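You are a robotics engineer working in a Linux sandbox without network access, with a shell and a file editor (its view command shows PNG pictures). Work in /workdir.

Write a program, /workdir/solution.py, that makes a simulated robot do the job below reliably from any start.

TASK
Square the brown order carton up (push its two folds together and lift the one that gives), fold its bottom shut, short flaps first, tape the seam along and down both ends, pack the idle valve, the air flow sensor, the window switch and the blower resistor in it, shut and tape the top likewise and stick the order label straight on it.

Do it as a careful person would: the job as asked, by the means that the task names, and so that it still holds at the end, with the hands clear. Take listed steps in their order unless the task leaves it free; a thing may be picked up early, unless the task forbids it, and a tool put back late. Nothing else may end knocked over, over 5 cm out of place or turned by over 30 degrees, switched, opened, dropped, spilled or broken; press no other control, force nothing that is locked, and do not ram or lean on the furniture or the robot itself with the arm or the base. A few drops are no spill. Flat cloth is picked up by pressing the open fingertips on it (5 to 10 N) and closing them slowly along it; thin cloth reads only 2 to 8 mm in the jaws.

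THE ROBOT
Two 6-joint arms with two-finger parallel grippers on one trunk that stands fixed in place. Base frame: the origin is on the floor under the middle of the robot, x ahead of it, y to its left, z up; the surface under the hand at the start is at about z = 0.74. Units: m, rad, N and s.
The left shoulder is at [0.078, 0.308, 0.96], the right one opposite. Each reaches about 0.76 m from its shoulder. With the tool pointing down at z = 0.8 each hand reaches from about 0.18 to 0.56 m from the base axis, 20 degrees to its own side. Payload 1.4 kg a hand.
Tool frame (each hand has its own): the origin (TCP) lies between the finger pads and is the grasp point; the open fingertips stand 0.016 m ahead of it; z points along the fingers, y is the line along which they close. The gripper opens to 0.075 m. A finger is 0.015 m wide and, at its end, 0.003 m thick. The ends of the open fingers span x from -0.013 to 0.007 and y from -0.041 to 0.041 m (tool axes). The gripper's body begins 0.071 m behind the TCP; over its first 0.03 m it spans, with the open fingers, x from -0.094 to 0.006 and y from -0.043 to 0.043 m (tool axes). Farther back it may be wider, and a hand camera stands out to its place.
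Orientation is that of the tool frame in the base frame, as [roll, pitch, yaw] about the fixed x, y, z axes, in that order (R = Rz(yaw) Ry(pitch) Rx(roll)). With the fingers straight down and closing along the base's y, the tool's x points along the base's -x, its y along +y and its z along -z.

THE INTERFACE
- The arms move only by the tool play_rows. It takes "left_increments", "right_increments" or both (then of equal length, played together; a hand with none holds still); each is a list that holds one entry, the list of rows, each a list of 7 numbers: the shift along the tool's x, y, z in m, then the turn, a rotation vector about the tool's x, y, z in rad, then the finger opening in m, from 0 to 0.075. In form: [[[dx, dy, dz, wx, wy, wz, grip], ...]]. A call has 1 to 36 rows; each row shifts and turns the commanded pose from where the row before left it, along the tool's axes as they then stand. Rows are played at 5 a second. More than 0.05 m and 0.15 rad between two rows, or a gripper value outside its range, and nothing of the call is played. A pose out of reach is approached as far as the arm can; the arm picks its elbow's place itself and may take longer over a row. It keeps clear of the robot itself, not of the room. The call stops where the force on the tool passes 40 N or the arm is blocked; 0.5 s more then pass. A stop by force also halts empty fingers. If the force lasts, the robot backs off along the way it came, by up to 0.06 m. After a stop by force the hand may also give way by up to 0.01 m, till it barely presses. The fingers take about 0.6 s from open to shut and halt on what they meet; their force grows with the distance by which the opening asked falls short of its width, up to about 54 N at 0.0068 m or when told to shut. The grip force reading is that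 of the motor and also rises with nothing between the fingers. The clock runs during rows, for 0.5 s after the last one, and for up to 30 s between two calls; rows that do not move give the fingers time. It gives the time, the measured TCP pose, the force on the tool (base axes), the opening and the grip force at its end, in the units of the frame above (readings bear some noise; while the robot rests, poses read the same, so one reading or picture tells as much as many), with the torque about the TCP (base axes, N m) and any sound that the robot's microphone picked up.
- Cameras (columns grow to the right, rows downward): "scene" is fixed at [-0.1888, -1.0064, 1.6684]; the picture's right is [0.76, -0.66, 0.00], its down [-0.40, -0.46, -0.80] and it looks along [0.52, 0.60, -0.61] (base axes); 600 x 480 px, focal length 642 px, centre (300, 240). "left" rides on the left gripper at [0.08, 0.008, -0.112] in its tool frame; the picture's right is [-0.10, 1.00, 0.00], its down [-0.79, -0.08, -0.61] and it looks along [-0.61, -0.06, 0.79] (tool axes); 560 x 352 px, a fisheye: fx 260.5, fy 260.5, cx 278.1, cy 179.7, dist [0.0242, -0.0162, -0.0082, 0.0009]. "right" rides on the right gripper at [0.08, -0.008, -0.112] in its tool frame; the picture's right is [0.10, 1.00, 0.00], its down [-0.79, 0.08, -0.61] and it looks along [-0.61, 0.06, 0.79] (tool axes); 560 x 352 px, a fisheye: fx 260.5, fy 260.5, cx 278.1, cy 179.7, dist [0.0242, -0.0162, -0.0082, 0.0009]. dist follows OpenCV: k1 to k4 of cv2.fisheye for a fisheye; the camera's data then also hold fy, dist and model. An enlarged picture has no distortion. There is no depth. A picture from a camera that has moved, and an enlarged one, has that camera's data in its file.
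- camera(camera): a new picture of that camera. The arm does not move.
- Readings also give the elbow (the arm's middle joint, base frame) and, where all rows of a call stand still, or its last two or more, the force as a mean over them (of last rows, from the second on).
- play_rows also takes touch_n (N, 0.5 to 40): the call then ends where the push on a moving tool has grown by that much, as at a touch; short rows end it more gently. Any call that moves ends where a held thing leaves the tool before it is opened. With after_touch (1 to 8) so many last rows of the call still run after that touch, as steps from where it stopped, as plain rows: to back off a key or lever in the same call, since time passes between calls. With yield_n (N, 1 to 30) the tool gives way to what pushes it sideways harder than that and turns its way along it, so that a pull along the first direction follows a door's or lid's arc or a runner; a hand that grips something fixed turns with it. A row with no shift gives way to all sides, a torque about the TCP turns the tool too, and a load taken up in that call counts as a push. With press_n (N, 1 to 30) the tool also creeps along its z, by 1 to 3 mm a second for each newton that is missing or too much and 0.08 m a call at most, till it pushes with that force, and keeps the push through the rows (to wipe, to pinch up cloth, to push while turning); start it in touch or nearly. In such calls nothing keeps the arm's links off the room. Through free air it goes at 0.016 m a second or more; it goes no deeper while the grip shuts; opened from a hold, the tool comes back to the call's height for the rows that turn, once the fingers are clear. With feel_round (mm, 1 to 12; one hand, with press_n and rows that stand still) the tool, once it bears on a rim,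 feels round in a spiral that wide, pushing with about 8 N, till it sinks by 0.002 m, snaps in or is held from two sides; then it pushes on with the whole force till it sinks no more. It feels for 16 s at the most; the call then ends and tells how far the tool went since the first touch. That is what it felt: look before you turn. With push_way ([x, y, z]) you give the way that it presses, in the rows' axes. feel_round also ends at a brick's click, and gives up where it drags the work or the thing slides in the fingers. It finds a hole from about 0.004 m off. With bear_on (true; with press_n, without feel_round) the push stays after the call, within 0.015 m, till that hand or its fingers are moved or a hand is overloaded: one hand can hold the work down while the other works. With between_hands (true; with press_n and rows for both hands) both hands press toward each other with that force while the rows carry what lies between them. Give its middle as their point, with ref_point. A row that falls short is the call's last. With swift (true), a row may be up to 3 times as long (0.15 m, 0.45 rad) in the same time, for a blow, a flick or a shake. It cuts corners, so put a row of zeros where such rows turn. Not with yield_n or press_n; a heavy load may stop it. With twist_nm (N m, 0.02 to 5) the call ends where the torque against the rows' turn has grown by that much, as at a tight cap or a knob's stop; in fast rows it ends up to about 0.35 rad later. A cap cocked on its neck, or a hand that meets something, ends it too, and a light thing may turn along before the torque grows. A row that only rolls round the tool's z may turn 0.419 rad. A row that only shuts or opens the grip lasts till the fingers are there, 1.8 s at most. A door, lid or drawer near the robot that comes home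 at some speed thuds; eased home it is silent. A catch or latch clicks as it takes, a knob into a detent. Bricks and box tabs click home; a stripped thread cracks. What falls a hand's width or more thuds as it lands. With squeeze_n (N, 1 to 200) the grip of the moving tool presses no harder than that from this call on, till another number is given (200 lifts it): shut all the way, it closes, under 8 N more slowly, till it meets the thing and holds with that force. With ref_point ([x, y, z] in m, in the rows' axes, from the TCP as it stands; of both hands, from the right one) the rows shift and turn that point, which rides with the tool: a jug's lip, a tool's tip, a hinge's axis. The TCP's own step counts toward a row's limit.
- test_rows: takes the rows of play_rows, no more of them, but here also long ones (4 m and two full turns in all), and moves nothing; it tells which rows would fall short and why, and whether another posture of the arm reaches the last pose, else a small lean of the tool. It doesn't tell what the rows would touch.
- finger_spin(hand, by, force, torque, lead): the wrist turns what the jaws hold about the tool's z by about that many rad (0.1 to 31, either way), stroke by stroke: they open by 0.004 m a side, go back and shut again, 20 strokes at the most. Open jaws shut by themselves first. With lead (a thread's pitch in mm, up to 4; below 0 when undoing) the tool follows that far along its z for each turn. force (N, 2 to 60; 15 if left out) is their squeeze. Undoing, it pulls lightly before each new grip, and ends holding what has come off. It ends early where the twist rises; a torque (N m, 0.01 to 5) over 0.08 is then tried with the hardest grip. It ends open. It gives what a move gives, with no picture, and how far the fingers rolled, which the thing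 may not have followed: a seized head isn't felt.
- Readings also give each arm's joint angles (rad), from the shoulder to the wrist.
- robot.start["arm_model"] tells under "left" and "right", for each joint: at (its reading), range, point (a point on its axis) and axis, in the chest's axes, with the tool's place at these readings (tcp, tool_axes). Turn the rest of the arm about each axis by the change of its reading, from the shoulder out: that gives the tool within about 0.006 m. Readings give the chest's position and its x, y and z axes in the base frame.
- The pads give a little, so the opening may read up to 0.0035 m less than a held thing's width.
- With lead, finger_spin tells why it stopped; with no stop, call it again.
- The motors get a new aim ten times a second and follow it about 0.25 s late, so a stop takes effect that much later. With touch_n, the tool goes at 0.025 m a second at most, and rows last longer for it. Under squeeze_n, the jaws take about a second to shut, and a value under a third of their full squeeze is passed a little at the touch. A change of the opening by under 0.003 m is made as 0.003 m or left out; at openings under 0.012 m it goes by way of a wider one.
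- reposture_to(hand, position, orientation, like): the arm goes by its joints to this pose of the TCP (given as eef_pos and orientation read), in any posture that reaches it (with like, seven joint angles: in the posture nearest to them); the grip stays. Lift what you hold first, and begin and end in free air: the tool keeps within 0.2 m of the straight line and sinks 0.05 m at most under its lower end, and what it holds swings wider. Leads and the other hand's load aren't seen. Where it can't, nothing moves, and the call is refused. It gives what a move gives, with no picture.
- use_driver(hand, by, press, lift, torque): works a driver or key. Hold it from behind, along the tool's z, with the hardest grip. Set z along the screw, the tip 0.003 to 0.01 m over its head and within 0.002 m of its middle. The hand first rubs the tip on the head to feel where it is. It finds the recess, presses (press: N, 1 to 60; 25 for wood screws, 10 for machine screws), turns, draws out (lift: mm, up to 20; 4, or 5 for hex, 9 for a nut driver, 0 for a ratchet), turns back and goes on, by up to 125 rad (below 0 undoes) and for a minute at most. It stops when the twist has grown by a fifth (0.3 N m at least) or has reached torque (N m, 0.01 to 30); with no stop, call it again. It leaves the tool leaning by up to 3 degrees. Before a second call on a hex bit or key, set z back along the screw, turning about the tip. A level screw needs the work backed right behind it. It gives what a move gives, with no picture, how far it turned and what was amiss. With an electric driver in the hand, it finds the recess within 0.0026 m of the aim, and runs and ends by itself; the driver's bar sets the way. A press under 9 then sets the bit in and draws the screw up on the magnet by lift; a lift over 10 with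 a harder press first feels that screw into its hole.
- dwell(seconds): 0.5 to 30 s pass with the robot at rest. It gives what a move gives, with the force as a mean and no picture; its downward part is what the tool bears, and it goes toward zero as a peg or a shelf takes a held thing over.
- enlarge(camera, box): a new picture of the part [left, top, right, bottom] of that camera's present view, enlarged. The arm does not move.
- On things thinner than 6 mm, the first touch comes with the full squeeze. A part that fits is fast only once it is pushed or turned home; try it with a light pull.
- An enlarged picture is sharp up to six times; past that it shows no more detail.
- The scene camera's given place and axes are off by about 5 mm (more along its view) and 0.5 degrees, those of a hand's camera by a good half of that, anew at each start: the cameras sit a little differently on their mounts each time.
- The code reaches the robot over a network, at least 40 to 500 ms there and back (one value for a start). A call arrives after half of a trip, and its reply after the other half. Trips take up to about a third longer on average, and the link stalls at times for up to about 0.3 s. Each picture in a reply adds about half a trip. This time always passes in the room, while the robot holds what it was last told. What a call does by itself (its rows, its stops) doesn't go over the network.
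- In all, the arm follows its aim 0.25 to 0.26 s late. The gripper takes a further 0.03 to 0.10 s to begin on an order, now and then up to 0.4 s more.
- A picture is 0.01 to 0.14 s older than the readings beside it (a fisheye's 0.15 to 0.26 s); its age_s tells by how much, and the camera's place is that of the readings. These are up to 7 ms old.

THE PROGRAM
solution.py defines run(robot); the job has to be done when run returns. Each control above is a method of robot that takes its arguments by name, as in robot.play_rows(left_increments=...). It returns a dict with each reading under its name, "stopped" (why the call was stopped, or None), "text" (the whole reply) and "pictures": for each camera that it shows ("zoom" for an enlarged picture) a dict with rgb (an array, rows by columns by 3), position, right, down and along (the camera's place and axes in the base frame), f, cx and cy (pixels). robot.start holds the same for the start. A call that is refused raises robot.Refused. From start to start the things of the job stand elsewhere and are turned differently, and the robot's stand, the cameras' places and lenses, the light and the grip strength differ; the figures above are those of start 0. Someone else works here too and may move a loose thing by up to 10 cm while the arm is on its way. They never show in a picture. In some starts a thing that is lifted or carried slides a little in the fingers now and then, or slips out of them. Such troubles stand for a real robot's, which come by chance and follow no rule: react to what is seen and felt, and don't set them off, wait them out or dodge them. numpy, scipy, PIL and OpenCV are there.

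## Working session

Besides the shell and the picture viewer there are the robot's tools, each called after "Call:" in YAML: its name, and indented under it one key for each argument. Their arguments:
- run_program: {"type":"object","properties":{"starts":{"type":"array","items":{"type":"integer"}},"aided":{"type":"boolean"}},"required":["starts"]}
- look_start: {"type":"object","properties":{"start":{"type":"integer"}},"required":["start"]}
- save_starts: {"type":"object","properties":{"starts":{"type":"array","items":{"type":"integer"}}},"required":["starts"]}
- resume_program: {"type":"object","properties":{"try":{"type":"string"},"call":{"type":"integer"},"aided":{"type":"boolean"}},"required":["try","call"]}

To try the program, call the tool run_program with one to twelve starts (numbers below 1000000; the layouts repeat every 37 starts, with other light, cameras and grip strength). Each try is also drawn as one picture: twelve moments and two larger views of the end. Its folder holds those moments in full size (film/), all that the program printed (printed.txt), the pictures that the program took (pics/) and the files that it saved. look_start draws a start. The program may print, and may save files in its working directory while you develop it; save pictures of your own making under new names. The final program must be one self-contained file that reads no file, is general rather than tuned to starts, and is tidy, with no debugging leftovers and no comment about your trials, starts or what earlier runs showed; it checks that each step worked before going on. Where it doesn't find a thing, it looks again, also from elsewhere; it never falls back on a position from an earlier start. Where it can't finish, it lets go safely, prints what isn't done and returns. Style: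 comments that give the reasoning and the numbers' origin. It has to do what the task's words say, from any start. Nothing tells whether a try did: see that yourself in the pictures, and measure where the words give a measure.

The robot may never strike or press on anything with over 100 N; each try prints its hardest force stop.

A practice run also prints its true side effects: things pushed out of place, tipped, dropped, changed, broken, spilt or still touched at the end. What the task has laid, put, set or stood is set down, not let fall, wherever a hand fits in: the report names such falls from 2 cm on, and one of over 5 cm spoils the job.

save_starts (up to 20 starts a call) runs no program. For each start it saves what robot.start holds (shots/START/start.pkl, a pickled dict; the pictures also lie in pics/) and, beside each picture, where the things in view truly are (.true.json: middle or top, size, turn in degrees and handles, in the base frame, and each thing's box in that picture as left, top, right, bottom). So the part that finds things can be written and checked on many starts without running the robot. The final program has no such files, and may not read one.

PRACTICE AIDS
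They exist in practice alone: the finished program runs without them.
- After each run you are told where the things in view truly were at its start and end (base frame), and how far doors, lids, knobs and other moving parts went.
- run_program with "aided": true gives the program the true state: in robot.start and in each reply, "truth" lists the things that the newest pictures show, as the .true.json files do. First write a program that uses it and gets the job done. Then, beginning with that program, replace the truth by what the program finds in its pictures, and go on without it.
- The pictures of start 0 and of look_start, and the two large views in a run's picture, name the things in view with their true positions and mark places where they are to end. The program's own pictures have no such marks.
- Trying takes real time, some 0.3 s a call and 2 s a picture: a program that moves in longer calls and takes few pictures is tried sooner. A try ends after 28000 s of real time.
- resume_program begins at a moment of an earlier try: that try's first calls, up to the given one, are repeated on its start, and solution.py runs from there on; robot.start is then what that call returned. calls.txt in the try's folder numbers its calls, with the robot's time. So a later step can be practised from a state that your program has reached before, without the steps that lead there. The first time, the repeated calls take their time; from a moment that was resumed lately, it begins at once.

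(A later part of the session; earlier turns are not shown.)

View /workdir/runs/079_start40/film.png

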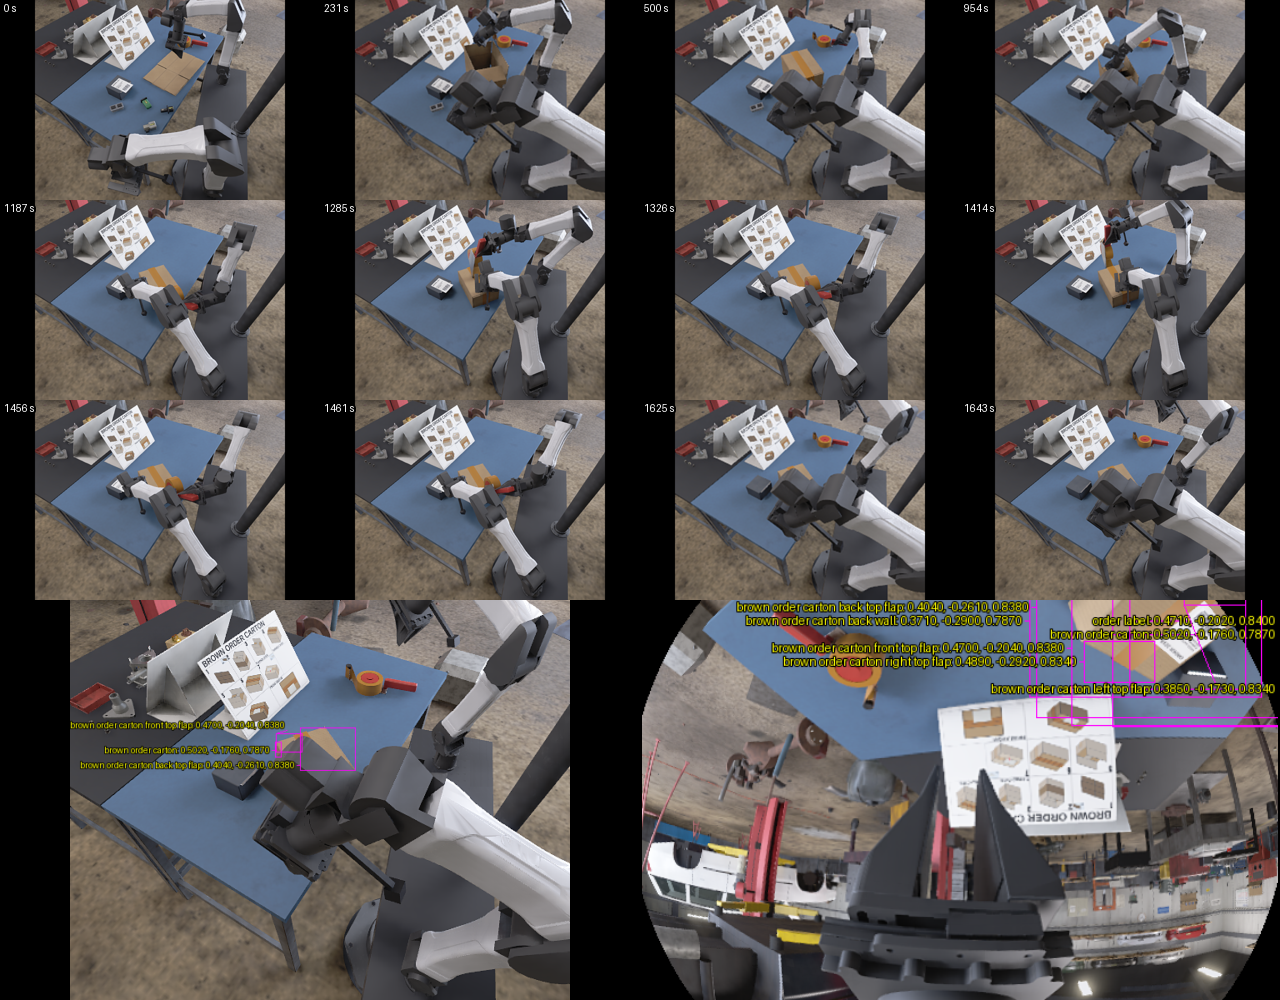

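```bash
cd /workdir; cat dev/lg.sh; cat dev/dbg.py dev/x_fold.py; grep -E "^==|MISSED" runs/079_start40/log.txt; echo; sed -n '/^== 7/,$p' runs/079_start46/log.txt | cut -c1-200 | head -150
```

```text
#!/bin/bash
# lg.sh start [regex] [width]: log of the newest run of that start
cd /workdir; d=$(ls -d runs/*_start$1 | sort -V | tail -1); grep -E "${2:-.}" $d/log.txt | grep -vE "^SAVED|^    [a-z^]|^Traceback" | cut -c1-${3:-150}
import pickle, time
np.set_printoptions(precision=4, suppress=True, linewidth=200)
TRUTH = {}
Arm.force=property(lambda self:np.array(self.readings[self.side + "_ft_force"]))
_call0 = Arms.call
NCALL = [0]
def _take(r):
    for t in r.get('truth', []): TRUTH[t['name'].replace('brown order carton ', '')] = t
def _call(self, control, **a):
    r = _call0(self, control, **a); NCALL[0] += 1
    _take(r)
    if control in ('play_rows', 'dwell'):
        for l in r['text'].split('\n'):
            if l.strip() and not l.startswith(('clock', 'left_', 'right_', 'chest', 'left joints', 'right joints', 'truth', 'stops so far')): print('   >> [%d]' % NCALL[0], l[:200])
    return r
Arms.call = _call
_init0 = Arms.__init__
def _init(self, robot):
    _take(robot.start)
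    if 'left_eef_pos' not in robot.start: robot.start.update(robot.dwell(seconds=.5)); NCALL[0] += 1
    _init0(self, robot)
Arms.__init__ = _init
def rep(g, h, tag=''):
    a = g.arm[h]; m = a.tool; c = a.aim
    print(tag, h, 'err', ((at(m, a.push_at) - at(c, a.push_at)) @ (g.carton.frame[:3,:3] if hasattr(g,'carton') else np.eye(3)) * 1000).round(), 'F', a.force, 'gap', a.gap)
def cam(g, c): return g.call('camera', camera=c)['pictures'][c]
def fproj(p, P):
    d = np.asarray(P) - p['position']; x, y, z = d @ p['right'], d @ p['down'], d @ p['along']
    if p.get('model') != 'fisheye': return np.stack([x / z * p['f'] + p['cx'], y / z * p['f'] + p['cy']], -1)
    r = np.hypot(x, y) + 1e-12; t = np.arctan2(r, z); k = p['dist']
    t = t * (1 + k[0] * t**2 + k[1] * t**4 + k[2] * t**6 + k[3] * t**8)
    return np.stack([x / r * t * p['f'] + p['cx'], y / r * t * p['fy'] + p['cy']], -1)
_SC = []
def zoomat(g, P, w=150):
    if not _SC: _SC.append(cam(g, 'scene'))
    c = np.clip(fproj(_SC[0], P), [w / 2, w * .4], [600 - w / 2, 480 - w * .4])
    return g.call('enlarge', camera='scene', box=[int(b) for b in (c[0] - w / 2, c[1] - w * .4, c[0] + w / 2, c[1] + w * .4)])['pictures']['zoom']
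def hzoom(g, h, P, w=200):
    c = np.clip(fproj(cam(g, h), P), [w / 2, w * .4], [560 - w / 2, 352 - w * .4])
    return g.call('enlarge', camera=h, box=[int(b) for b in (c[0] - w / 2, c[1] - w * .4, c[0] + w / 2, c[1] + w * .4)])['pictures']['zoom']
def angles(g, c='scene'):
    TRUTH.clear(); cam(g, c)
    short = lambda k: ''.join(w[0] for w in k.split())
    t = TRUTH.get('inside', {})
    print('   t=%.1f' % g.readings['clock'], ' '.join('%s=%.0f' % (short(k), t['now']) for k, t in sorted(TRUTH.items(), key=lambda x: x[0].split()[::-1]) if 'now' in t and abs(t['now'])>2.5 and 'wall' not in k), t.get('top'), t.get('yaw'))
class _P(pickle.Pickler):
    def persistent_id(self, o):
        if isinstance(o, type) and o.__module__ == Arms.__module__: return o.__name__
class _U(pickle.Unpickler):
    def persistent_load(self, n): return globals()[n]
def save(g, name='state', **extra):
    _P(open(name + '.pkl', 'wb')).dump(({k: v for k, v in g.__dict__.items() if k not in ('robot', 'patches')}, extra, NCALL[0])); print('SAVED', name, 'after call', NCALL[0], 't=%.0f' % g.readings['clock'])
def load(g, run, name='state'):
    d, extra, n = _U(open('/workdir/runs/%s/%s.pkl' % (run, name), 'rb')).load()
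    if hasattr(g, 'readings') and not globals().get('DRY'): d.pop('readings')
    g.__dict__.update(d); NCALL[0] += n
    for a in g.arm.values(): a.readings = g.readings
    return extra
def box_true(g,guess=None):
    """box frame from the truth of whatever is in view: origin mid walls, x along, z bottom->top"""
    TRUTH.clear()
    for c in ('scene','left','right'): cam(g,c)
    short = lambda k: ''.join(w[0] for w in k.split())
    print('   t=%.1f' % g.readings['clock'], ' '.join('%s=%.0f' % (short(k), t['now']) for k, t in sorted(TRUTH.items(), key=lambda x: x[0].split()[::-1]) if 'now' in t and abs(t['now'])>2.5 and k not in ('back wall','right wall')),end='')
    return box_of(TRUTH)
def box_of(TRUTH,show=1):
    M={'left wall':None}
    A=[];B=[]
    for w,(x,y,h) in {'front':(0,.085,.0505),'back':(0,-.085,.0505),'left':(-.12,0,.0465),'right':(.12,0,.0465)}.items():
        if w+' wall' in TRUTH: A.append([x,y,0]);B.append(TRUTH[w+' wall']['centre'])
        for e,s in (('bottom',-1),('top',1)):
            k='%s %s flap'%(w,e)
            if k in TRUTH: A.append([x,y,s*h]);B.append(TRUTH[k]['pivot'])
    A=np.array(A,float);B=np.array(B)
    if len(A)<3: return None
    R=Rotation.align_vectors(B-B.mean(0),A-A.mean(0))[0].as_matrix();T=pose(B.mean(0)-R@A.mean(0),R)
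    show and print('  box',T[:3,3].round(3),'yaw %.1f'%heading(T[:3,0]),'z',T[:3,2].round(2))
    return T
def dumpviews(views,name):
    pickle.dump([{k:v for k,v in w.__dict__.items() if k in ('name','rgb','frame','focal','centre','radii','hidden','joints')} for w in views],open(name+'.pkl','wb'))
def loadviews(f):
    out=[]
    for d in pickle.load(open(f,'rb')):
        v=object.__new__(View); v.__dict__.update(d); v.all_rays=np.float32(v.rays(np.indices(v.rgb.shape[:2])[::-1].transpose(1,2,0))); v.read_colours(); out.append(v)
    return out
def overlay(v,solids,k=2,col=(0,255,0),o=None):
    if o is None: o=cv2.resize(v.rgb[...,::-1],None,fx=k,fy=k,interpolation=cv2.INTER_CUBIC)
    for c in solids:
        c=c.corners() if hasattr(c,'half') else c
        E=[(i,i|j) for i in range(8) for j in (1,2,4) if not i&j] if len(c)==8 else [(i,(i+2)%len(c)) for i in range(len(c))]
        for i,j in E: cv2.polylines(o,[np.int32(((v.project(np.linspace(c[i],c[j],12))+.5)*k-.5)*16)],False,col,1,cv2.LINE_AA,4)
    return o
def crop(o,v,P,w,k=2):
    c=v.project(P)*k; return cv2.getRectSubPix(o,(w,w),(float(c[0]),float(c[1])))
import sys
DRY='dry' in sys.argv[0]
def say(*a,**k): print(*a,file=sys.stderr if DRY else sys.stdout,**k)
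def show(side,way,w,tag=''):
    say(tag,[tuple(int(v) for v in np.degrees([np.pi-q[1:4].sum(),q[4],q[5]]).round()) for q in inverse(side,np.array(way))[0]])
def why(g,side,way,boxes,opening=None):
    out=[]
    for k,T in enumerate(way):
        q,room=inverse(side,T); c,r=body_balls(side,q,g.arm[side].grip if opening is None else opening,g.arm[side].load)
        bx=boxes[k] if isinstance(boxes[0],list) else boxes
        D=np.array([b.distance(c)-r for b in bx]+[g.gaps(side,q,[],opening)[1]])[:,2:]; i,j=np.unravel_index(D.argmin(),D.shape)
        out.append('room %.2f box%d ball%d %.0f'%(room,i,j+2,1000*D.min()))
    say(' | '.join(out))
def note(g,side,way,costs): show(side,way,0,sys._getframe(1).f_code.co_name+' '+side+str(np.round(costs,2)))
TRACE=True
def trace(g,side,tag,short=0):
    if TRACE:
        a=g.arm[side]; print('  ',side[0],tag,'err',((at(a.tool,a.push_at)-at(a.aim,a.push_at))*1000).round(),a.force.round(),end=''); None if short else angles(g) if TRACE>1 else print()
def truth_line():
    short = lambda k: ''.join(w[0] for w in k.split())
    return ' '.join('%s=%.0f' % (short(k), t['now']) for k, t in sorted(TRUTH.items(), key=lambda x: x[0].split()[::-1]) if 'now' in t and abs(t['now'])>2.5 and k not in ('back wall','right wall') and not ('bottom' in k and abs(t['now']-90)<1.5))
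def seen(g,views,c,match):
    B=box_of(TRUTH,0)
    print('  seen [%d] t=%.0f match %.3f'%(NCALL[0],g.readings['clock'],match),c.middle.round(3),'yaw %.1f shear %.1f'%(heading(c.frame[:3,0]),c.shear),'moved',((c.middle-g.carton.middle)*1000).round()[:2],'| true',truth_line(),*([] if B is None else [((c.middle-B[:3,3])*1000).round(),wrap(heading(c.frame[:3,0])-heading(B[:3,0]),180).round(1)])); TRUTH.clear()
    cv2.imwrite('seen%04d.jpg'%NCALL[0],np.hstack([overlay(v,c.boxes(),1) for v in views]))
def seen_gun(g,views,match):
    t=TRUTH.get('red tape gun'); print('  gun match %.2f'%match,g.gun[:3,3].round(3),*([((g.gun[:3,3]-t['centre'])*1000).round(),round(wrap(heading(g.gun[:3,0])-t['yaw']),1)] if t else []))
    if len(views)<5: cv2.imwrite('seen%04d.jpg'%NCALL[0],np.hstack([overlay(v,[at(g.gun,s) for s in GUN_SHAPE],1) for v in views]))
def gun_error(g):
    if DRY: return
    a=g.arm[RIGHT]; G=a.tool@inv(g.gun_hold); TRUTH.clear(); cam(g,'scene'); t=TRUTH.get('red tape gun'); C=g.carton.frame
    print('  [%d] gap %.4f roller'%(NCALL[0],a.gap),(at(inv(C)@G,ROLLER)*1000).round(),'F',(a.force@C[:3,:3]).round(),'gun-true',((G[:3,3]-t['centre'])*1000).round() if t else None,truth_line(),end=''); box_of(TRUTH) is None and print()
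    zoomat(g,at(G,ROLLER),150)

NAMES=('idle valve','air flow sensor','window switch','blower resistor')
def seen_parts(g,views,found):
    print('  parts [%d]'%NCALL[0],' | '.join('%.3f %.3f y%d m%.2f'%(*p[:2,3],wrap(heading(p[:3,0]),180),m) for p,m in found))
    if len(views)<5: cv2.imwrite('part%04d.jpg'%NCALL[0],np.hstack([overlay(v,[part_box(p,PART) for p,m in found],1) for v in views]))
def parts_true(g):
    if DRY: return
    print('   true',' | '.join('%s %s y%d t%d'%(n[0],(at(inv(g.carton.frame),TRUTH[n]['centre'])*1000).round(),wrap(TRUTH[n]['yaw']-heading(g.carton.frame[:3,0]),180),TRUTH[n].get('tilt',0)) for n in NAMES if n in TRUTH))
def label_true(g,side):
    if DRY: return
    a=g.arm[side]; TRUTH.clear(); cam(g,'scene'); t=TRUTH.get('order label',{}); f=TRUTH.get('label feeder',{})
    print('  [%d] gap %.4f tip'%(NCALL[0],a.gap),a.tip.round(3),'err',((a.tip-at(a.aim,TIP))*1000).round(),'F',a.force.round(),'label',t.get('centre'),t.get('yaw'),'tilt',t.get('tilt'),t.get('foot_top_z'),t.get('size'),'feeder',f.get('centre'))
    zoomat(g,t.get('centre',a.tip),110)
== 0 finding the things [0] t=0
== 1 making room [29] t=46
== 2 squaring the carton up [29] t=46
== 3 standing it up [55] t=140
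== 4 folding the bottom [73] t=185
== 5 taping the bottom [139] t=339
== 6 turning it over [238] t=511
== 7 packing the parts [273] t=598
== 8 folding the top [388] t=877
== 9 taping the top [474] t=1080
== 10 putting the tape gun back [755] t=1495
== 11 laying the label on [761] t=1502
== 12 pressing the label down [787] t=1564

== 7 packing the parts [312] t=701
  work cost 23.2
workplace right[0.37] [(65, 52, -20)]
carry_towards right[   0. 1000. 1000.] [(0, 0, 91), (0, 0, 54)]
   >> [314] heard: thud
  seen [329] t=750 match 0.986 [ 0.506 -0.079  0.813] yaw -96.9 shear 0.0 moved [ 55. 111.] | true lw=88 [ 4. -1. -9.] -0.4
  rivals [(11758, 0, np.float64(0.0)), (11939, 0, np.float64(0.0))]
  work cost inf
workplace right[0.48] [(65, 52, -20)]
carry_towards left[   0.28 1015.   1000.  ] [(78, 7, 79), (40, -3, 4)]
   l pinch 0.0031 err [ 3. -4. 13.] [-0. -1. -3.]
   l over 0.0031 err [ 3.  2. -1.] [-10.   6.  -4.]
  seen [342] t=785 match 0.991 [ 0.502 -0.116  0.778] yaw -39.5 shear 0.0 moved [2. 9.] | true lw=88 [ 5.  6. -7.] 0.4
  work cost 0.1
pack_next right[2.03] [(10, 34, -106)]
  parts [347] 0.346 0.077 y13 m0.60 | 0.343 0.075 y15 m0.00
gap 0.0493
stow right[1.7] [(26, 36, -107), (22, 36, -107), (18, 35, -107), (14, 35, -107), (14, 35, -107), (10, 34, -106), (10, 34, -106)]
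   r down 0.0493 err [ 0. -1.  0.] [-7. -2.  1.]
  seen [360] t=832 match 0.977 [ 0.503 -0.121  0.778] yaw -39.7 shear 0.0 moved [ 1. -5.] | true lw=88 [ 6.  1. -7.] 0.3
   true i [-202.  166.  -78.] y-61 t0 | a [-41.  46. -76.] y-7 t0 | w [-313.  285.  -80.] y-38 t0 | b [-398.  219.  -81.] y46 t0
lay_ready left[1.94] [(0, 0, 53)]
  parts [365] 0.439 0.304 y-77 m0.91 | 0.441 0.303 y-77 m0.00
gap 0.0394
   l down 0.0394 err [-2.  2. -1.] [0. 0. 1.]
pack_next right[0.78] [(-18, 26, -108)]
  parts [379] 0.346 0.199 y-80 m0.91 | 0.350 0.190 y-80 m0.00
gap 0.0394
stow right[3.54] [(2, 28, -110), (-3, 28, -111), (-7, 27, -111), (-10, 27, -110), (-18, 26, -108), (-18, 26, -108), (-18, 26, -108)]
   r down 0.0394 err [3. 1. 1.] [ 0. -1.  2.]
  seen [390] t=916 match 0.979 [ 0.502 -0.122  0.778] yaw -40.1 shear 0.0 moved [-2. -0.] | true lw=88 [ 4.  0. -7.] -0.2
   true i [-202.  166.  -78.] y-60 t0 | a [-40.  47. -76.] y-6 t0 | w [-51. -30. -73.] y-12 t0 | b [-398.  217.  -81.] y47 t0
lay_ready left[2.23] [(0, 0, -9)]
  parts [395] 0.338 0.307 y7 m0.66 | 0.336 0.305 y7 m0.00
gap 0.0337
   l down 0.0337 err [-3.  1. -2.] [ 0. -0.  1.]
pack_next right[1.07] [(10, 0, 59)]
  parts [410] 0.340 0.129 y-20 m0.85 | 0.350 0.130 y-20 m0.00
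gap 0.0422
stow right[3.69] [(22, 2, 57), (18, 1, 57), (14, 1, 57), (10, 1, 57), (10, 1, 57), (10, 1, 57), (10, 0, 59)]
   r down 0.0422 err [ 4. -2.  5.] [ 8.  1. -1.]
  seen [425] t=1004 match 0.961 [ 0.506 -0.122  0.778] yaw -42.2 shear 0.0 moved [ 4. -1.] | true lw=88 [ 1.  5. -7.] -0.5
   true i [-211.  156.  -78.] y-58 t0 | a [-36.  46. -76.] y-5 t5 | w [-47. -33. -73.] y-12 t0 | b [ 25.  27. -63.] y6 t17
lay_ready left[1.82] [(8, -6, 35)]
  parts [431] 0.451 0.136 y84 m0.88 | 0.455 0.138 y83 m0.00
gap 0.0479
   l down 0.0479 err [-2. -0.  0.] [1. 0. 1.]
pack_next right[0.64] [(5, -14, -108)]
  parts [446] 0.374 0.162 y-59 m0.86 | 0.380 0.160 y-60 m0.00
gap 0.0476
stow right[3.63] [(12, -16, -108), (9, -15, -108), (5, -14, -108), (5, -14, -108), (5, -14, -108), (5, -14, -112), (5, -14, -108)]
   r down 0.0476 err [ 3. -5.  2.] [ 6.  3. -5.]
  seen [460] t=1088 match 0.951 [ 0.505 -0.124  0.778] yaw -41.5 shear 0.0 moved [-0. -2.] | true lw=88 [ 1.  3. -7.] 0.2
   true i [ 22. -28. -72.] y-2 t5 | a [-36.  48. -76.] y-4 t5 | w [-59. -30. -73.] y0 t0 | b [ 31.  37. -65.] y-4 t16
SAVED s8 after call 461 t=1088
== 8 folding the top [461] t=1088
  work cost 0.1
stroke_flap left[0.14  inf 0.16 0.5 ] [(80, -15, -19), (80, -15, -19), (80, -14, -9), (80, -13, -9), (75, -13, -9), (70, -13, -9), (60, -13, -8), (50, -12, -8)]
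   l 0 err [-3. -2. -1.] [-2.  1.  5.]
   l 15 err [-5. -1. -4.] [-4.  4.  7.]
   l 30 err [-3. -1. -5.] [-2.  3.  9.]
   l 50 err [-3. -0. -7.] [-2.  2.  7.]
   l 70 err [-5.  1. -7.] [-2.  2.  6.]
   l 88 err [ -6.   2. -10.] [-3.  4.  4.]
   l 106 err [-4.  0. -1.] [-4.  4.  4.]
   l 120 err [-1. -2.  3.] [-3.  4.  4.]
  seen [477] t=1128 match 0.989 [ 0.504 -0.123  0.778] yaw -41.5 shear 0.0 moved [-2.  2.] | true ltf=64 lw=88 [ 2.  2. -7.] 0.2
stroke_flap right[   inf   4.52 103.29   1.13] [(32, -25, -92), (31, -26, -89), (30, -28, -87), (24, -27, -84), (18, -26, -73), (22, -16, -57), (18, -14, -49), (13, -13, -49)]
   r 0 err [-11. -10.  -6.] [1. 0. 2.]
   r 15 err [ -7. -13.  -5.] [ 7. -1.  3.]
   r 30 err [ -4. -16.   0.] [ 6. -0.  5.]
   r 50 err [ -1. -19.  11.] [-7. -6.  7.]
   r 70 err [-6. -8.  2.] [-5. -3.  3.]
   r 88 err [  9. -16.  17.] [5. 2. 3.]
   r 106 err [27. -6. 30.] [-5. -2.  5.]
  seen [490] t=1161 match 0.917 [ 0.499 -0.118  0.778] yaw -42.0 shear 0.0 moved [-5.  5.] | true ltf=64 rtf=34 lw=88 [-1.  5. -7.] -0.5
squeeze_crease right[561.72   3.46] [(15, 5, -37), (12, 9, -38), (12, 9, -37), (12, 9, -38), (15, 5, -38)]
   r 160 err [ 3. -2. 15.] [4. 1. 3.]
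  seen [499] t=1185 match 0.966 [ 0.505 -0.125  0.778] yaw -40.1 shear 0.0 moved [ 6. -7.] | true ltf=64 rtf=80 lw=88 [-0.  6. -7.] -0.2
  work cost 0.1
SAVED short4 after call 499 t=1185
stroke_flap right[0.02  inf] [(61, 58, 18), (63, 54, 11), (65, 51, 3), (67, 49, 5), (62, 47, 5), (56, 46, 5)]
beside left[   0.82 1028.95] [(34, 17, -18)]
   l hold err [-3.  1. -2.] [ 0. -2.  4.]
   r 0 err [-1. -5. -4.] [-2.  0.  7.]
   r 15 err [  1. -13.  -2.] [-7. -4.  9.]
   r 30 err [  0. -13.   5.] [-8. -5. 13.]
   r 50 err [  9. -11.  22.] [-8. -5. 15.]
   r 70 err [13.  0. 34.] [-4.  1. 12.]
  seen [512] t=1217 match 0.924 [ 0.535 -0.095  0.778] yaw -28.8 shear 0.0 moved [30. 30.] | true btf=16 ltf=86 rtf=80 lw=92 [ 1.  6. -7.] 0.4
  rivals [(10482, 0, np.float64(0.0)), (10063, 0, np.float64(0.0))]
stroke_flap left[0.24 5.09  inf 6.3 ] [(58, -71, 63), (55, -69, 62), (51, -66, 60), (55, -64, 56), (51, -63, 55), (51, -63, 54)]
   l 0 err [-8. -3. -5.] [-1.  2.  6.]
   l 15 err [ 1.  8. -4.] [-6.  7. 11.]
   l 30 err [12. 15.  2.] [-6.  9. 13.]
   l 50 err [22. 15. 22.] [ 0.  8. 17.]
   l 70 err [28. 13. 47.] [-6. 10. 16.]
  seen [524] t=1245 match 0.973 [ 0.529 -0.123  0.778] yaw -30.2 shear 0.0 moved [ -6. -28.] | true btf=16 ltf=85 rtf=80 lw=91 [-3. -2. -7.] -0.1
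  rivals [(18931, 0, np.float64(0.0)), (19580, 0, np.float64(0.0))]
stroke_flap left[0.23 5.17  inf 5.99] [(58, -71, 63), (55, -68, 61), (52, -66, 59), (55, -64, 56), (51, -63, 55), (52, -63, 54)]
   l 0 err [-13.  -6.  -4.] [2. 2. 8.]
   l 15 err [-4.  6. -6.] [-8.  7. 10.]
   l 30 err [ 5. 14. -1.] [-6.  8. 12.]
   l 50 err [17. 16. 19.] [-2.  8. 17.]
   l 70 err [26.  7. 47.] [-5.  8. 16.]
  seen [535] t=1265 match 0.980 [ 0.529 -0.157  0.778] yaw -30.2 shear 0.0 moved [  0. -34.] | true btf=16 ltf=84 rtf=80 lw=91 [-3. -2. -7.] 0.4
  rivals [(19787, 0, np.float64(0.0)), (20728, 0, np.float64(0.0))]
stroke_flap left[0.52 4.15  inf 4.97] [(71, -60, 45), (66, -57, 45), (67, -55, 43), (68, -53, 42), (64, -52, 41), (64, -51, 41)]
   l 0 err [-10.  -4.  -6.] [-1.  2.  7.]
   l 15 err [-4.  4. -7.] [-5.  7. 11.]
   l 30 err [ 7. 14.  0.] [ 4.  5. 15.]
   l 50 err [19. 15. 21.] [-3.  8. 16.]
   l 70 err [28.  7. 49.] [-6. 10. 14.]
  seen [546] t=1285 match 0.991 [ 0.527 -0.193  0.778] yaw -29.1 shear 0.0 moved [ -2. -37.] | true btf=16 ltf=83 rtf=80 lw=91 [-1.  0. -7.] 1.2
  rivals [(20463, 0, np.float64(0.0)), (21712, 0, np.float64(0.0))]
stroke_flap left[1.   8.94  inf 6.27] [(71, -60, 45), (66, -57, 45), (67, -55, 43), (68, -53, 42), (69, -52, 41), (64, -51, 51)]
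   l 0 err [-13. -10.  -5.] [3. 0. 8.]
   l 15 err [-7. -0. -8.] [-6.  7. 11.]
   l 30 err [ 3. 14. -0.] [ 3.  5. 16.]
   l 50 err [15. 12. 21.] [-5.  9. 15.]
   l 70 err [23.  5. 50.] [-4.  9. 13.]
  seen [557] t=1305 match 0.990 [ 0.53  -0.235  0.778] yaw -28.7 shear 0.0 moved [  2. -42.] | true btf=16 ltf=83 rtf=80 lw=90 [-1.  0. -7.] 0.4
  rivals [(20684, 0, np.float64(0.0)), (22271, 0, np.float64(0.0))]
Traceback (most recent call last):
  File "solution.py", line 2516, in run
    g.persist(steps[k][1]); save(g,'s%d'%(k+1) if k else 'found')
    ~~~~~~~~~^^^^^^^^^^^^^
  File "solution.py", line 2342, in persist
    return step()
  File "solution.py", line 1835, in fold_flaps
    raise Failed("the long flaps do not fold")
<run_path>.Failed: the long flaps do not fold

   t=1322.2 btf=16 ltf=83  box [ 0.529 -0.236  0.786] yaw -29.3 z [-0.  0.  1.]
```

```bash
cd /workdir; cat dev/m_fold.py; sed -n '/^== 9/,$p' runs/079_start40/log.txt | cut -c1-170 | grep -v "heard: rip$" | head -90; cat tmp/dry_all.txt | cut -c1-420
```

```text
# ------------------------------------------------------------------ folding the flaps
# A crease resists with 0.25 to 0.5 N m, far more than the light carton's friction on
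# the table can answer. So no flap is pushed from the side: it is pressed from above.

BITE = 0.025                                  # how far the fingers reach over a flap's edge


def astride(holds, carton, edge, angle, lean, reach, finger=0.0):
    """Tool poses with the jaws across a flap. holds: place along the crease, tilt along it and which way round.
    The point that lies finger metres outward of the jaws' middle comes onto the flap, reach from the crease."""
    spot, tilt, turned = holds.T
    tilt = np.radians(tilt)[:, None]
    R = carton.flap(edge, lean)[:3, :3] @ frame_zy(np.sin(tilt) * Y - np.cos(tilt) * Z, turned[:, None] * X)
    point = at(carton.flap(edge, angle), spot[:, None] * Y + reach * Z)
    return held_at(point + finger * carton.flap(edge, lean)[:3, 0], R)


class Folding(Erecting):

    def plan_stroke(self, side, edge, angles, across):
        """The fingers' underside stays within 25 degrees of level, so that friction holds both on the flap's edge
        and on the table. The hand comes from outside the carton, or from across it."""
        carton = self.carton
        inward, along, _, middle = carton.crease(edge)[:3].T
        backward = inward if across else -inward                  # from the fingertips to the wrist
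        R = attitudes(side, middle, range(15, 86, 5), range(-70, 71, 10), range(-100, 101, 10))
        R = R[-R[:, :, 2] @ backward > 0.8 * np.abs(R[:, :, 2] @ along)]
        ridges = RIDGE_WAY @ np.swapaxes(R, 1, 2)
        slopes = np.degrees(np.arctan2(ridges[..., 2], ridges @ backward))
        slope, lowest = slopes.min(1), (np.arange(len(R)), slopes.argmin(1))
        tips, ridges = (RIDGE_START @ np.swapaxes(R, 1, 2))[lowest], ridges[lowest]
        bearing = tips + BITE * ridges / length(cross(ridges, along))[:, None]
        steps, liking = [], []
        for angle in angles:
            point, under = at(carton.flap(edge, angle), FLAP * Z), bearing
            if not across:
                off = slope - np.interp(angle, (0, 30, 70, 90, 120), (0, 8, 10, 14, 40))
            elif angle < 80:
                off = slope - 8
            else:
                point, under = at(carton.flap(edge, angle), (FLAP - BITE) * Z), tips
                off = np.minimum(slope - 20, 0)
            fit = np.abs(off) < 9
            if not fit.any():
                return None, np.inf
            spots = np.repeat(np.linspace(-1, 1, 3) * (0.02 if edge in ENDS else 0.035), fit.sum())
            steps.append(pose(point + spots[:, None] * along - np.tile(under[fit], (3, 1)), np.tile(R[fit], (3, 1, 1))))
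            liking.append(10 * np.abs(spots) + np.tile(off[fit] / 12, 3) ** 2)
        boxes = self.boxes("carton") + carton.boxes(**{edge: 180})
        way, worst = self.choose(side, steps, [boxes] * len(steps), liking, opening=0, alone=True)
        return way, worst + 0.3 * across

    def hold_near_flap(self, way):
        """The left hand keeps it level from beyond the carton's end, clear of the right flap and of the hand that folds that."""
        spots = at(self.carton.flap(NEAR, 98), grid([0], (0.02, 0.03, 0.04), (0.045, 0.06)))
        options = np.concatenate([poking(spot, attitudes(LEFT, spot, range(20, 66, 5), rolls=range(-45, 46, 15)), Z) for spot in spots])
        boxes = self.boxes("carton") + [box for angle in (0, 30, 60, 90) for box in self.carton.boxes(near=180, right=angle)]
        T = self.beside(LEFT, options, 0.06, boxes, 0, way)
        self.go_both({LEFT: pose(0.06 * Z) @ T, RIGHT: pose(0.03 * Z) @ way[0]})
        self.line({LEFT: T}, pace=0.01, push={LEFT: -4 * Z})
        trace(self, LEFT, 'hold')

    def stroke_flap(self, edge, hold=False):
        """Lay the shut fingers flat on a flap's edge and stroke it over."""
        angles = (0, 15, 30, 50, 70, 88) + (106, 120) * (edge in ENDS)
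        plans = [(*self.plan_stroke(side, edge, angles, across), side) for side in SIDES[hold:] for across in (False, True)]
        way, _, side = min(plans, key=lambda plan: plan[1])
        note(self, side, way, [plan[1] for plan in plans])
        if hold:
            self.hold_near_flap(way)
        else:
            self.make_room(side)
            self.go(side, pose(0.03 * Z) @ way[0], 0)
        # The weight that tips a short flap over, measured; a long crease takes more by its length.
        strength, inward = 1 if edge in ENDS else LONG / SHORT, self.carton.crease(edge)[:3, 0]
        for k, (angle, T) in enumerate(zip(angles, way)):
            push = np.interp(angle, (0, 15, 50), (0.5, 1.2, 0)) * inward - np.interp(angle, (0, 15, 30, 70, 110), (3.5, 6.5, 7.5, 5, 3)) * Z
            self.line({side: T}, pace=0.008, push={side: strength * push})
            trace(self, side, angle)
            if self.arm[side].tip[2] > at(T, TIP)[2] + 0.025:         # the flap does not give
                break
        self.line({side: way[k:2:-1] + [pose(0.05 * Z) @ way[min(k, 3)]]}, pace=0.015, push={side: 0 * Z})
        if hold:
            self.line({LEFT: pose(0.06 * Z) @ self.arm[LEFT].aim}, pace=0.015, push={LEFT: 0 * Z})

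    def plan_squeeze(self, side, edge, stations):
        carton = self.carton
        holds = grid(np.linspace(-0.05, 0.05, 11), range(-40, 41, 5), (1, -1))
        boxes, leans = self.boxes("carton") + carton.boxes(**{edge: 180}), np.arange(-40, 41, 5)
        poses = np.array([[astride(holds, carton, edge, angle, lean, reach, -opening / 2) for lean in leans]
                          for angle, reach, opening in stations])
        costs = np.array([self.strain(side, T, boxes, opening=station[2], alone=True)[1] + leans[:, None] ** 2 / 900
                          for T, station in zip(poses, stations)])
        total = costs.min(1).sum(0) + 10 * np.abs(holds[:, 0]) + (holds[:, 1] / 30) ** 2
        best = total.argmin()
        return [T[cost[:, best].argmin(), best] for T, cost in zip(poses, costs)], total.min()

    def squeeze_crease(self, edge, until, seconds):
        """A short flap springs back by 50 to 75 degrees and would jam the long ones.
        Press it down with one finger and shut the jaws on it and its wall, so that it stays level."""
        gap = 0.009 + 0.035 * np.tan(np.radians(180 - until))
        first = min(self.carton.folded[edge], 80)
        stations = [(32, 0.088, OPEN), (first, 0.05, OPEN), (90, 0.05, OPEN), (120, 0.056, OPEN), (until + 6, 0.033, gap)]
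        plans = [(*self.plan_squeeze(side, edge, stations), side) for side in SIDES]
        way, _, side = min(plans, key=lambda plan: plan[1])
        note(self, side, way, [plan[1] for plan in plans])
        self.make_room(side)
        self.go(side, way[0], OPEN)
        self.line({side: way[1:4]}, pace=0.008, push={side: -3.5 * Z})
        self.line({side: way[4]}, pace=0.002, grip={side: (OPEN, gap)}, squeeze_n=12)
        self.wait(seconds)
        trace(self, side, until)
        self.line({side: way[3]}, pace=0.004, grip={side: (gap, OPEN)})
        self.line({side: way[2::-1]}, pace=0.012, push={side: 0 * Z})
== 9 taping the top [474] t=1080
  work cost 1.8
workplace right[1.85] [(64, 53, -21)]
  gun match 0.96 [ 0.362 -0.778  0.757] [25.  1. -7.] 2.8
  handle 0.11 1123.6462
  [489] gap 0.0217 roller [ 499. -368.  -36.] F [ 0. -0. -6.] gun-true [27.  5. -6.] 
SAVED gun4 after call 490 t=1109
beside left[   0.23 1041.61] [(39, -10, 12)]
SAVED held4 after call 496 t=1120
  [504] gap 0.0217 roller [127.  -0. -36.] F [11.  1. -4.] gun-true [ 23.  19. -11.] btf=90 ftf=90 ltf=90 rtf=90 lw=90  box [ 0.426 -0.221  0.787] yaw -49.0 z [0. 0. 1.]
  [507] gap 0.0217 roller [125.  -2. -11.] F [11.  2. -4.] gun-true [ 22.  19. -11.] btf=90 ftf=90 ltf=90 rtf=90 lw=90  box [ 0.426 -0.221  0.787] yaw -49.0 z [0. 0. 1.]
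  [513] gap 0.0217 roller [107.  -5.  11.] F [ 2. -1.  6.] gun-true [ 24.  14. -12.] btf=90 ftf=90 ltf=90 rtf=90 lw=90  box [ 0.426 -0.221  0.787] yaw -49.0 z [0. 0. 1.]
   >> [515] heard: rip, rip
  [516] gap 0.0217 roller [42. -9. 11.] F [4. 0. 4.] gun-true [ 23.  13. -11.] btf=90 ftf=90 ltf=90 rtf=90 lw=90  box [ 0.426 -0.221  0.787] yaw -49.0 z [0. 0. 1.]
beside left[   0.61 1039.64] [(32, -54, 17)]
  [524] gap 0.0217 roller [42. -9. 11.] F [3. 1. 3.] gun-true [ 23.  14. -11.] btf=90 ftf=90 ltf=90 rtf=90 lw=90  box [ 0.426 -0.221  0.787] yaw -49.0 z [0. 0. 1.]
   >> [526] heard: rip, rip, rip, rip
  [528] gap 0.0217 roller [-106.  -13.   13.] F [ 3. -1.  3.] gun-true [21. 11. -9.] btf=90 ftf=90 ltf=90 rtf=90 lw=90  box [ 0.426 -0.221  0.787] yaw -49.0 z [0. 0. 1.]
   >> [533] heard: snap, rip
  [534] gap 0.0217 roller [-135.   -1.   -7.] F [-8.  3. -4.] gun-true [21.  8. -4.] btf=90 ftf=90 ltf=90 rtf=90 lw=90  box [ 0.426 -0.221  0.787] yaw -49.0 z [0. 0. 1.]
  [537] gap 0.0217 roller [-135.   -1.  -26.] F [-9. -0.  0.] gun-true [21.  8. -4.] btf=90 ftf=90 ltf=90 rtf=90 lw=90  box [ 0.426 -0.221  0.787] yaw -49.0 z [0. 0. 1.]
   >> [542] heard: snap, rip
  [545] gap 0.0217 roller [-134.   -1.  -61.] F [-8. -0.  1.] gun-true [21.  8. -4.] btf=90 ftf=90 ltf=90 rtf=90 lw=90  box [ 0.426 -0.221  0.787] yaw -48.9 z [0. 0. 1.]
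   >> [547] heard: snap
  [548] gap 0.0219 roller [-132.   -1.  -60.] F [-9.  2. -5.] gun-true [22.  8. -4.] btf=90 ftf=90 ltf=90 rtf=90 lw=90  box [ 0.426 -0.221  0.787] yaw -48.9 z [0. 0. 1.]
   r down 0.0217 err [-1. -1.  1.] [-0.  1. -2.]
  seen [563] t=1222 match 0.968 [ 0.438 -0.213  0.78 ] yaw -47.9 shear 0.0 moved [-3.  5.] | true btf=90 ftf=90 ltf=90 rtf=90 lw=90 [13.  8. -7.] 0.9
  rivals [(4685, 356, np.float64(0.45)), (4298, 363, np.float64(0.46))]
  work cost 2.1
workplace right[1.86] [(64, 53, -21)]
  gun match 1.00 [ 0.362 -0.778  0.757] [25.  6. -7.] 1.6
  handle 0.55 1075.4171
  [579] gap 0.0219 roller [ 501. -362.  -46.] F [-1. -1. -6.] gun-true [28.  5.  1.] 
SAVED gun4 after call 580 t=1244
beside left[   0.23 1041.87] [(39, -10, 12)]
SAVED held4 after call 586 t=1255
  [594] gap 0.0219 roller [146.   3. -34.] F [10.  1. -6.] gun-true [ 16.  13. -13.] btf=90 ftf=90 ltf=90 lw=90  box [ 0.436 -0.232  0.787] yaw -49.3 z [0. 0. 1.]
  [597] gap 0.0219 roller [145.  -2. -12.] F [12.  1. -6.] gun-true [ 16.  13. -13.] btf=90 ftf=90 ltf=90 rtf=90 lw=90  box [ 0.436 -0.233  0.788] yaw -49.3 z [0. 0. 1.]
  [603] gap 0.0219 roller [107.  -3.   9.] F [ 1. -1.  5.] gun-true [ 17.   8. -13.] btf=90 ftf=90 ltf=90 rtf=90 lw=90  box [ 0.436 -0.233  0.787] yaw -49.3 z [0. 0. 1.]
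   >> [605] heard: rip, rip, rip
  [606] gap 0.0219 roller [38. -7.  9.] F [3. 1. 3.] gun-true [ 16.   7. -13.] btf=90 ftf=90 ltf=90 rtf=90 lw=90  box [ 0.436 -0.233  0.787] yaw -49.3 z [0. 0. 1.]
beside left[   0.54 1040.5 ] [(27, -53, 18)]
  [614] gap 0.0219 roller [38. -7.  9.] F [4. 1. 4.] gun-true [ 16.   7. -13.] btf=90 ftf=90 ltf=90 rtf=90 lw=90  box [ 0.436 -0.233  0.787] yaw -49.3 z [0. 0. 1.]
   >> [616] heard: rip, rip, rip, rip, rip
   >> [617] heard: rip, rip
  [618] gap 0.0219 roller [-129.  -21.  -16.] F [ 3. -1. -5.] gun-true [14.  3. -8.] btf=90 ftf=90 ltf=90 rtf=90 lw=90  box [ 0.436 -0.233  0.787] yaw -49.3 z [0. 0. 1.]
  [624] gap 0.0219 roller [-114.  -13.   -5.] F [-5.  3. -5.] gun-true [15.  2. -7.] btf=90 ftf=90 ltf=90 lw=90  box [ 0.436 -0.232  0.787] yaw -49.3 z [0. 0. 1.]
  [627] gap 0.0219 roller [-113.   -4.   -5.] F [-7. -1.  7.] gun-true [17.  2. -7.] btf=90 ftf=90 ltf=90 lw=90  box [ 0.436 -0.232  0.787] yaw -49.3 z [0. 0. 1.]
  [636] gap 0.0221 roller [-112.   13.  -10.] F [-12.  -2.  14.] gun-true [21.  2. -9.] btf=90 ftf=90 ltf=90 lw=90  box [ 0.436 -0.232  0.787] yaw -49.3 z [0. 0. 1.]
  [639] gap 0.0219 roller [-110.   27.   -5.] F [-11.  -1.   9.] gun-true [24.  6. -9.] btf=90 ftf=90 ltf=90 lw=90  box [ 0.436 -0.232  0.787] yaw -49.3 z [0. 0. 1.]
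  [642] gap 0.0219 roller [-108.   37.   -2.] F [-9. -1.  9.] gun-true [27.  8. -9.] btf=90 ftf=90 ltf=90 lw=90  box [ 0.436 -0.232  0.787] yaw -49.3 z [0. 0. 1.]
  [645] gap 0.0217 roller [-106.   46.   -1.] F [-8. -0.  8.] gun-true [ 29.   9. -11.] btf=90 ftf=90 ltf=90 lw=90  box [ 0.436 -0.232  0.787] yaw -49.3 z [0. 0. 1.]
  [648] gap 0.0217 roller [-104.   52.   -0.] F [-7. -0.  7.] gun-true [ 31.  10. -11.] btf=90 ftf=90 ltf=90 lw=90  box [ 0.436 -0.232  0.787] yaw -49.3 z [0. 0. 1.]
  [651] gap 0.0217 roller [-103.   59.    1.] F [-5.  1.  5.] gun-true [ 33.  12. -12.] btf=90 ftf=90 ltf=90 lw=90  box [ 0.436 -0.232  0.787] yaw -49.3 z [0. 0. 1.]
   >> [654] heard: snap
   r down 0.0217 err [-0. -1. 20.] [-0.  1.  1.]
  seen [667] t=1366 match 0.965 [ 0.449 -0.223  0.78 ] yaw -48.0 shear 0.0 moved [ 10. -10.] | true btf=90 ftf=90 ltf=90 lw=90 [13.  9. -7.] 1.3
  rivals [(4522, 706, np.float64(0.9)), (4522, 706, np.float64(0.9))]
  work cost 1.1
  gun match 1.00 [ 0.355 -0.778  0.757] [26.  5. -7.] 1.6
  handle 0.54 1081.9844
  [683] gap 0.0217 roller [ 479. -365.  -42.] F [-1.  1. -6.] gun-true [26.  5. -5.] 
SAVED gun4 after call 684 t=1386
beside left[   0.23 1042.02] [(39, -10, 12)]
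SAVED held4 after call 690 t=1397
  [698] gap 0.0217 roller [133.  -1. -36.] F [12.  1. -3.] gun-true [ 22.  18. -12.] btf=90 ftf=90 ltf=90 lw=90  box [ 0.436 -0.232  0.787] yaw -49.3 z [0. 0. 1.]
  [701] gap 0.0219 roller [131.  -4. -13.] F [12.  1. -4.] gun-true [ 22.  18. -11.] btf=90 ftf=90 ltf=90 rtf=90 lw=90  box [ 0.436 -0.233  0.788] yaw -49.3 z [0. 0. 1.]
  [707] gap 0.0217 roller [106.  -5.  11.] F [ 1. -1.  7.] gun-true [ 24.  13. -12.] btf=90 ftf=90 ltf=90 rtf=90 lw=90  box [ 0.436 -0.233  0.787] yaw -49.3 z [0. 0. 1.]
   >> [709] heard: rip, rip, rip
  [710] gap 0.0217 roller [42. -7. 11.] F [4. 1. 3.] gun-true [ 23.  13. -11.] btf=90 ftf=90 ltf=90 rtf=90 lw=90  box [ 0.436 -0.233  0.787] yaw -49.3 z [0. 0. 1.]
beside left[   0.62 1038.79] [(32, -54, 16)]
  [718] gap 0.0217 roller [41. -8. 11.] F [3. 1. 2.] gun-true [ 22.  13. -11.] btf=90 ftf=90 ltf=90 rtf=90 lw=90  box [ 0.436 -0.233  0.787] yaw -49.3 z [0. 0. 1.]
   >> [720] heard: rip, rip, rip, rip, rip
  [722] gap 0.0217 roller [-106.  -11.   13.] F [ 2. -0.  4.] gun-true [21. 11. -8.] btf=90 ftf=90 ltf=90 rtf=90 lw=90  box [ 0.436 -0.233  0.787] yaw -49.3 z [0. 0. 1.]
  [728] gap 0.0217 roller [-130.   -5.   -7.] F [-8.  3. -4.] gun-true [20.  8. -5.] btf=90 ftf=90 ltf=90 rtf=90 lw=90  box [ 0.437 -0.233  0.787] yaw -49.5 z [0. 0. 1.]
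  [731] gap 0.0217 roller [-129.   -4.  -25.] F [-8. -1.  1.] gun-true [21.  8. -5.] btf=90 ftf=90 ltf=90 lw=90  box [ 0.436 -0.232  0.787] yaw -49.5 z [0. 0. 1.]
  [733] gap 0.0217 roller [-129.   -4.  -25.] F [-8. -1.  1.] gun-true [21.  8. -5.] btf=90 ftf=90 ltf=90 lw=90  box [ 0.436 -0.232  0.787] yaw -49.5 z [0. 0. 1.]
  [736] gap 0.0217 roller [-127.   -3.  -24.] F [-8.  2. -4.] gun-true [21.  7. -5.] btf=90 ftf=90 ltf=90 lw=90  box [ 0.436 -0.232  0.787] yaw -49.5 z [0. 0. 1.]
   >> [738] heard: snap
  [739] gap 0.0219 roller [-128.   -0.  -26.] F [-9. -0. -3.] gun-true [22.  8. -6.] btf=90 ftf=90 ltf=90 lw=90  box [ 0.436 -0.232  0.787] yaw -49.5 z [0. 0. 1.]
   r down 0.0217 err [ 1. -1. 14.] [ 0. -0. -0.]
  seen [755] t=1495 match 0.969 [ 0.449 -0.224  0.78 ] yaw -48.2 shear 0.0 moved [-0. -0.] | true btf=90 ftf=90 ltf=90 lw=90 [12.  8. -7.] 1.3
  rivals [(4370, 705, np.float64(0.9)), (4370, 705, np.float64(0.9))]
SAVED s10 after call 755 t=1495
== 10 putting the tape gun back [755] t=1495
  gun match 1.00 [ 0.356 -0.775  0.757] [24.  5. -7.] 1.2
SAVED s11 after call 761 t=1502
== 11 laying the label on [761] t=1502
  cost here 1.5 best 1.2
stick_label left[1.53] [(81, -35, -92), (57, -61, -77)]
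0: SHOVE13, SHOVE13, SHOVE13, SHOVE13, SHOVE13, SHOVE13, SHOVE13, SHOVE13, SHOVE13, SHOVE13, lay_reL 6.6, LOW(shove l -0.00), SHOVE2, lay_reL 5.7, MISSED(left arm finds no clear way in pack_next>lay_ready>take_part), lay_reL 5.7 => ok (sim 1456 cpu 128)
1: SHOVE13, SHOVE13, stowR 4.0 => ok (sim 1271 cpu 61)
2: SHOVE13, SHOVE13 => ok (sim 1244 cpu 116)
3: SHOVE13, SHOVE13, workplR 5.2, workplR 4.9, lay_reR 8.3, SHOVE13 => ok (sim 1219 cpu 86)
4: SHOVE13, workplR 5.4, SHOVE13, SHOVE13, SHOVE2, SHOVE2, SHOVE2, SHOVE2, SHOVE2, SHOVE2, lay_reR 10.9 => ok (sim 1396 cpu 91)
5: SHOVE13, SHOVE6, SHOVE6, shoveR 5.2, SHOVE6, SHOVE13, SHOVE13, SHOVE13 => ok (sim 1408 cpu 82)
6: SHOVE13, stowR 4.0 => ok (sim 1277 cpu 82)
7: SHOVE6, SHOVE6, SHOVE6, lay_guR 13.9, shift_R 8.6, SHOVE13, SHOVE13, SHOVE13, SHOVE13, workplR 8.5, SHOVE2, workplR 8.5, SHOVE2, workplR 8.5, SHOVE2, workplR 8.5, SHOVE2, workplR 8.5, workplR 8.1, workplR 8.0, workplR 8.0, workplR 8.0, strokeR 4.9, workplR 8.0, besideL 14.7, SHOVE13, SHOVE13, workplR 8.1, workplR 7.8, lay_reL 4.7, SHOVE13, SHOVE13, squeezR 3.9 => ok (sim 1366 cpu 98)
8: SHOVE13, SHOVE13, stowR 3.9 => ok (sim 1241 cpu 61)
9: SHOVE13, SHOVE13, stowR 3.9 => ok (sim 1230 cpu 69)
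10: lay_guR 6.5, SHOVE13, SHOVE13, SHOVE13, SHOVE13, SHOVE13, SHOVE13, SHOVE13, SHOVE13, SHOVE13, SHOVE13, SHOVE13, SHOVE13, open_cR 23.8, open_cL 23.8, SHOVE13, SHOVE13 => ok (sim 1489 cpu 90)
11: SHOVE13, SHOVE13, stowR 4.0, MISSED(left arm cannot reach in worker>one>let_go) => ok (sim 1324 cpu 84)
12: SHOVE13, squeezR 4.0, SHOVE13, lay_reL 6.9, squeezR 3.9 => ok (sim 1284 cpu 67)
13: SHOVE13, SHOVE13, MISSED(left arm cannot reach in worker>one>let_go) => ok (sim 1309 cpu 59)
14: SHOVE13, SHOVE13, SHOVE13 => ok (sim 1276 cpu 69)
15: SHOVE13, SHOVE13 => ok (sim 1344 cpu 58)
16: SHOVE13, lay_reL 4.1, SHOVE13 => ok (sim 1306 cpu 75)
17: SHOVE13, SHOVE13, squeezR 3.9, SHOVE13, stowR 3.9 => ok (sim 1308 cpu 66)
18: SHOVE13, SHOVE13, lay_reL 4.2, lay_reR 5.3 => ok (sim 1325 cpu 80)
19: SHOVE13, SHOVE13, stowR 4.0, MISSED(left arm cannot reach in worker>one>let_go) => ok (sim 1249 cpu 60)
20: SHOVE13, SHOVE13 => ok (sim 1259 cpu 65)
21: SHOVE13, SHOVE13, stowR 3.9 => ok (sim 1250 cpu 78)
22: SHOVE13 => ok (sim 1210 cpu 71)
23: SHOVE13, SHOVE13, SHOVE13, SHOVE13, SHOVE13, MISSED(left arm cannot reach in worker>one>let_go) => ok (sim 1286 cpu 70)
24: squeezR 3.9, SHOVE13, SHOVE13, lay_reL 4.9, stowR 3.9 => ok (sim 1240 cpu 75)
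25: SHOVE13, SHOVE13, workplR 4.1, squeezR 3.9, SHOVE13, SHOVE13, SHOVE2, lay_reL 7.3, MISSED(left arm finds no clear way in pack_next>lay_ready>set_down) => FAILED parts in persist>pack>handle_part>_lfp (sim 816 cpu 81)
26: SHOVE13, SHOVE13, stowR 4.0 => ok (sim 1186 cpu 67)
27: squeezR 4.2, SHOVE13, SHOVE13, SHOVE2, lay_reL 7.9 => ok (sim 1295 cpu 75)
28: SHOVE13, SHOVE13, stowR 3.9, SHOVE13, SHOVE13 => ok (sim 1300 cpu 66)
29: SHOVE13, workplR 4.0, workplR 4.0, SHOVE13, SHOVE13, SHOVE2, SHOVE2, SHOVE2, SHOVE2, SHOVE2, SHOVE2, SHOVE2, SHOVE2, SHOVE2, SHOVE2, SHOVE2, SHOVE2, SHOVE2, SHOVE2, SHOVE2, SHOVE2, SHOVE2, SHOVE2, SHOVE2, SHOVE2, SHOVE2, SHOVE2, SHOVE2, SHOVE2, SHOVE2, SHOVE2 => FAILED not all parts can be packed in persist>pack (sim 696 cpu 66)
30: SHOVE13, squeezR 4.5, SHOVE13, stowR 3.9, squeezR 4.1 => ok (sim 1263 cpu 60)
31: SHOVE13, SHOVE13, SHOVE13, SHOVE13 => ok (sim 1325 cpu 74)
32: SHOVE13, SHOVE13, workplR 4.8, workplR 4.6, MISSED(left arm cannot reach in stick_label>lay_label), MISSED(left arm cannot reach in stick_label>lay_label), MISSED(left arm cannot reach in stick_label>lay_label), MISSED(left arm cannot reach in stick_label>lay_label) => FAILED the left arm cannot reach in persist>stick_label>lay_label>go (sim 1258 cpu 67)
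33: SHOVE13, SHOVE13, SHOVE13, SHOVE13, SHOVE13, SHOVE13, SHOVE13, SHOVE13, SHOVE13, SHOVE13, SHOVE13, SHOVE13, open_cR 5.6, open_cL 5.6, SHOVE13 => ok (sim 1461 cpu 102)
34: workplR 4.7, lay_reR 3.9, SHOVE13, SHOVE13 => ok (sim 1253 cpu 66)
35: SHOVE13, SHOVE13 => ok (sim 1321 cpu 67)
36: SHOVE13, SHOVE13, SHOVE13, SHOVE13, SHOVE13 => ok (sim 1341 cpu 73)
```

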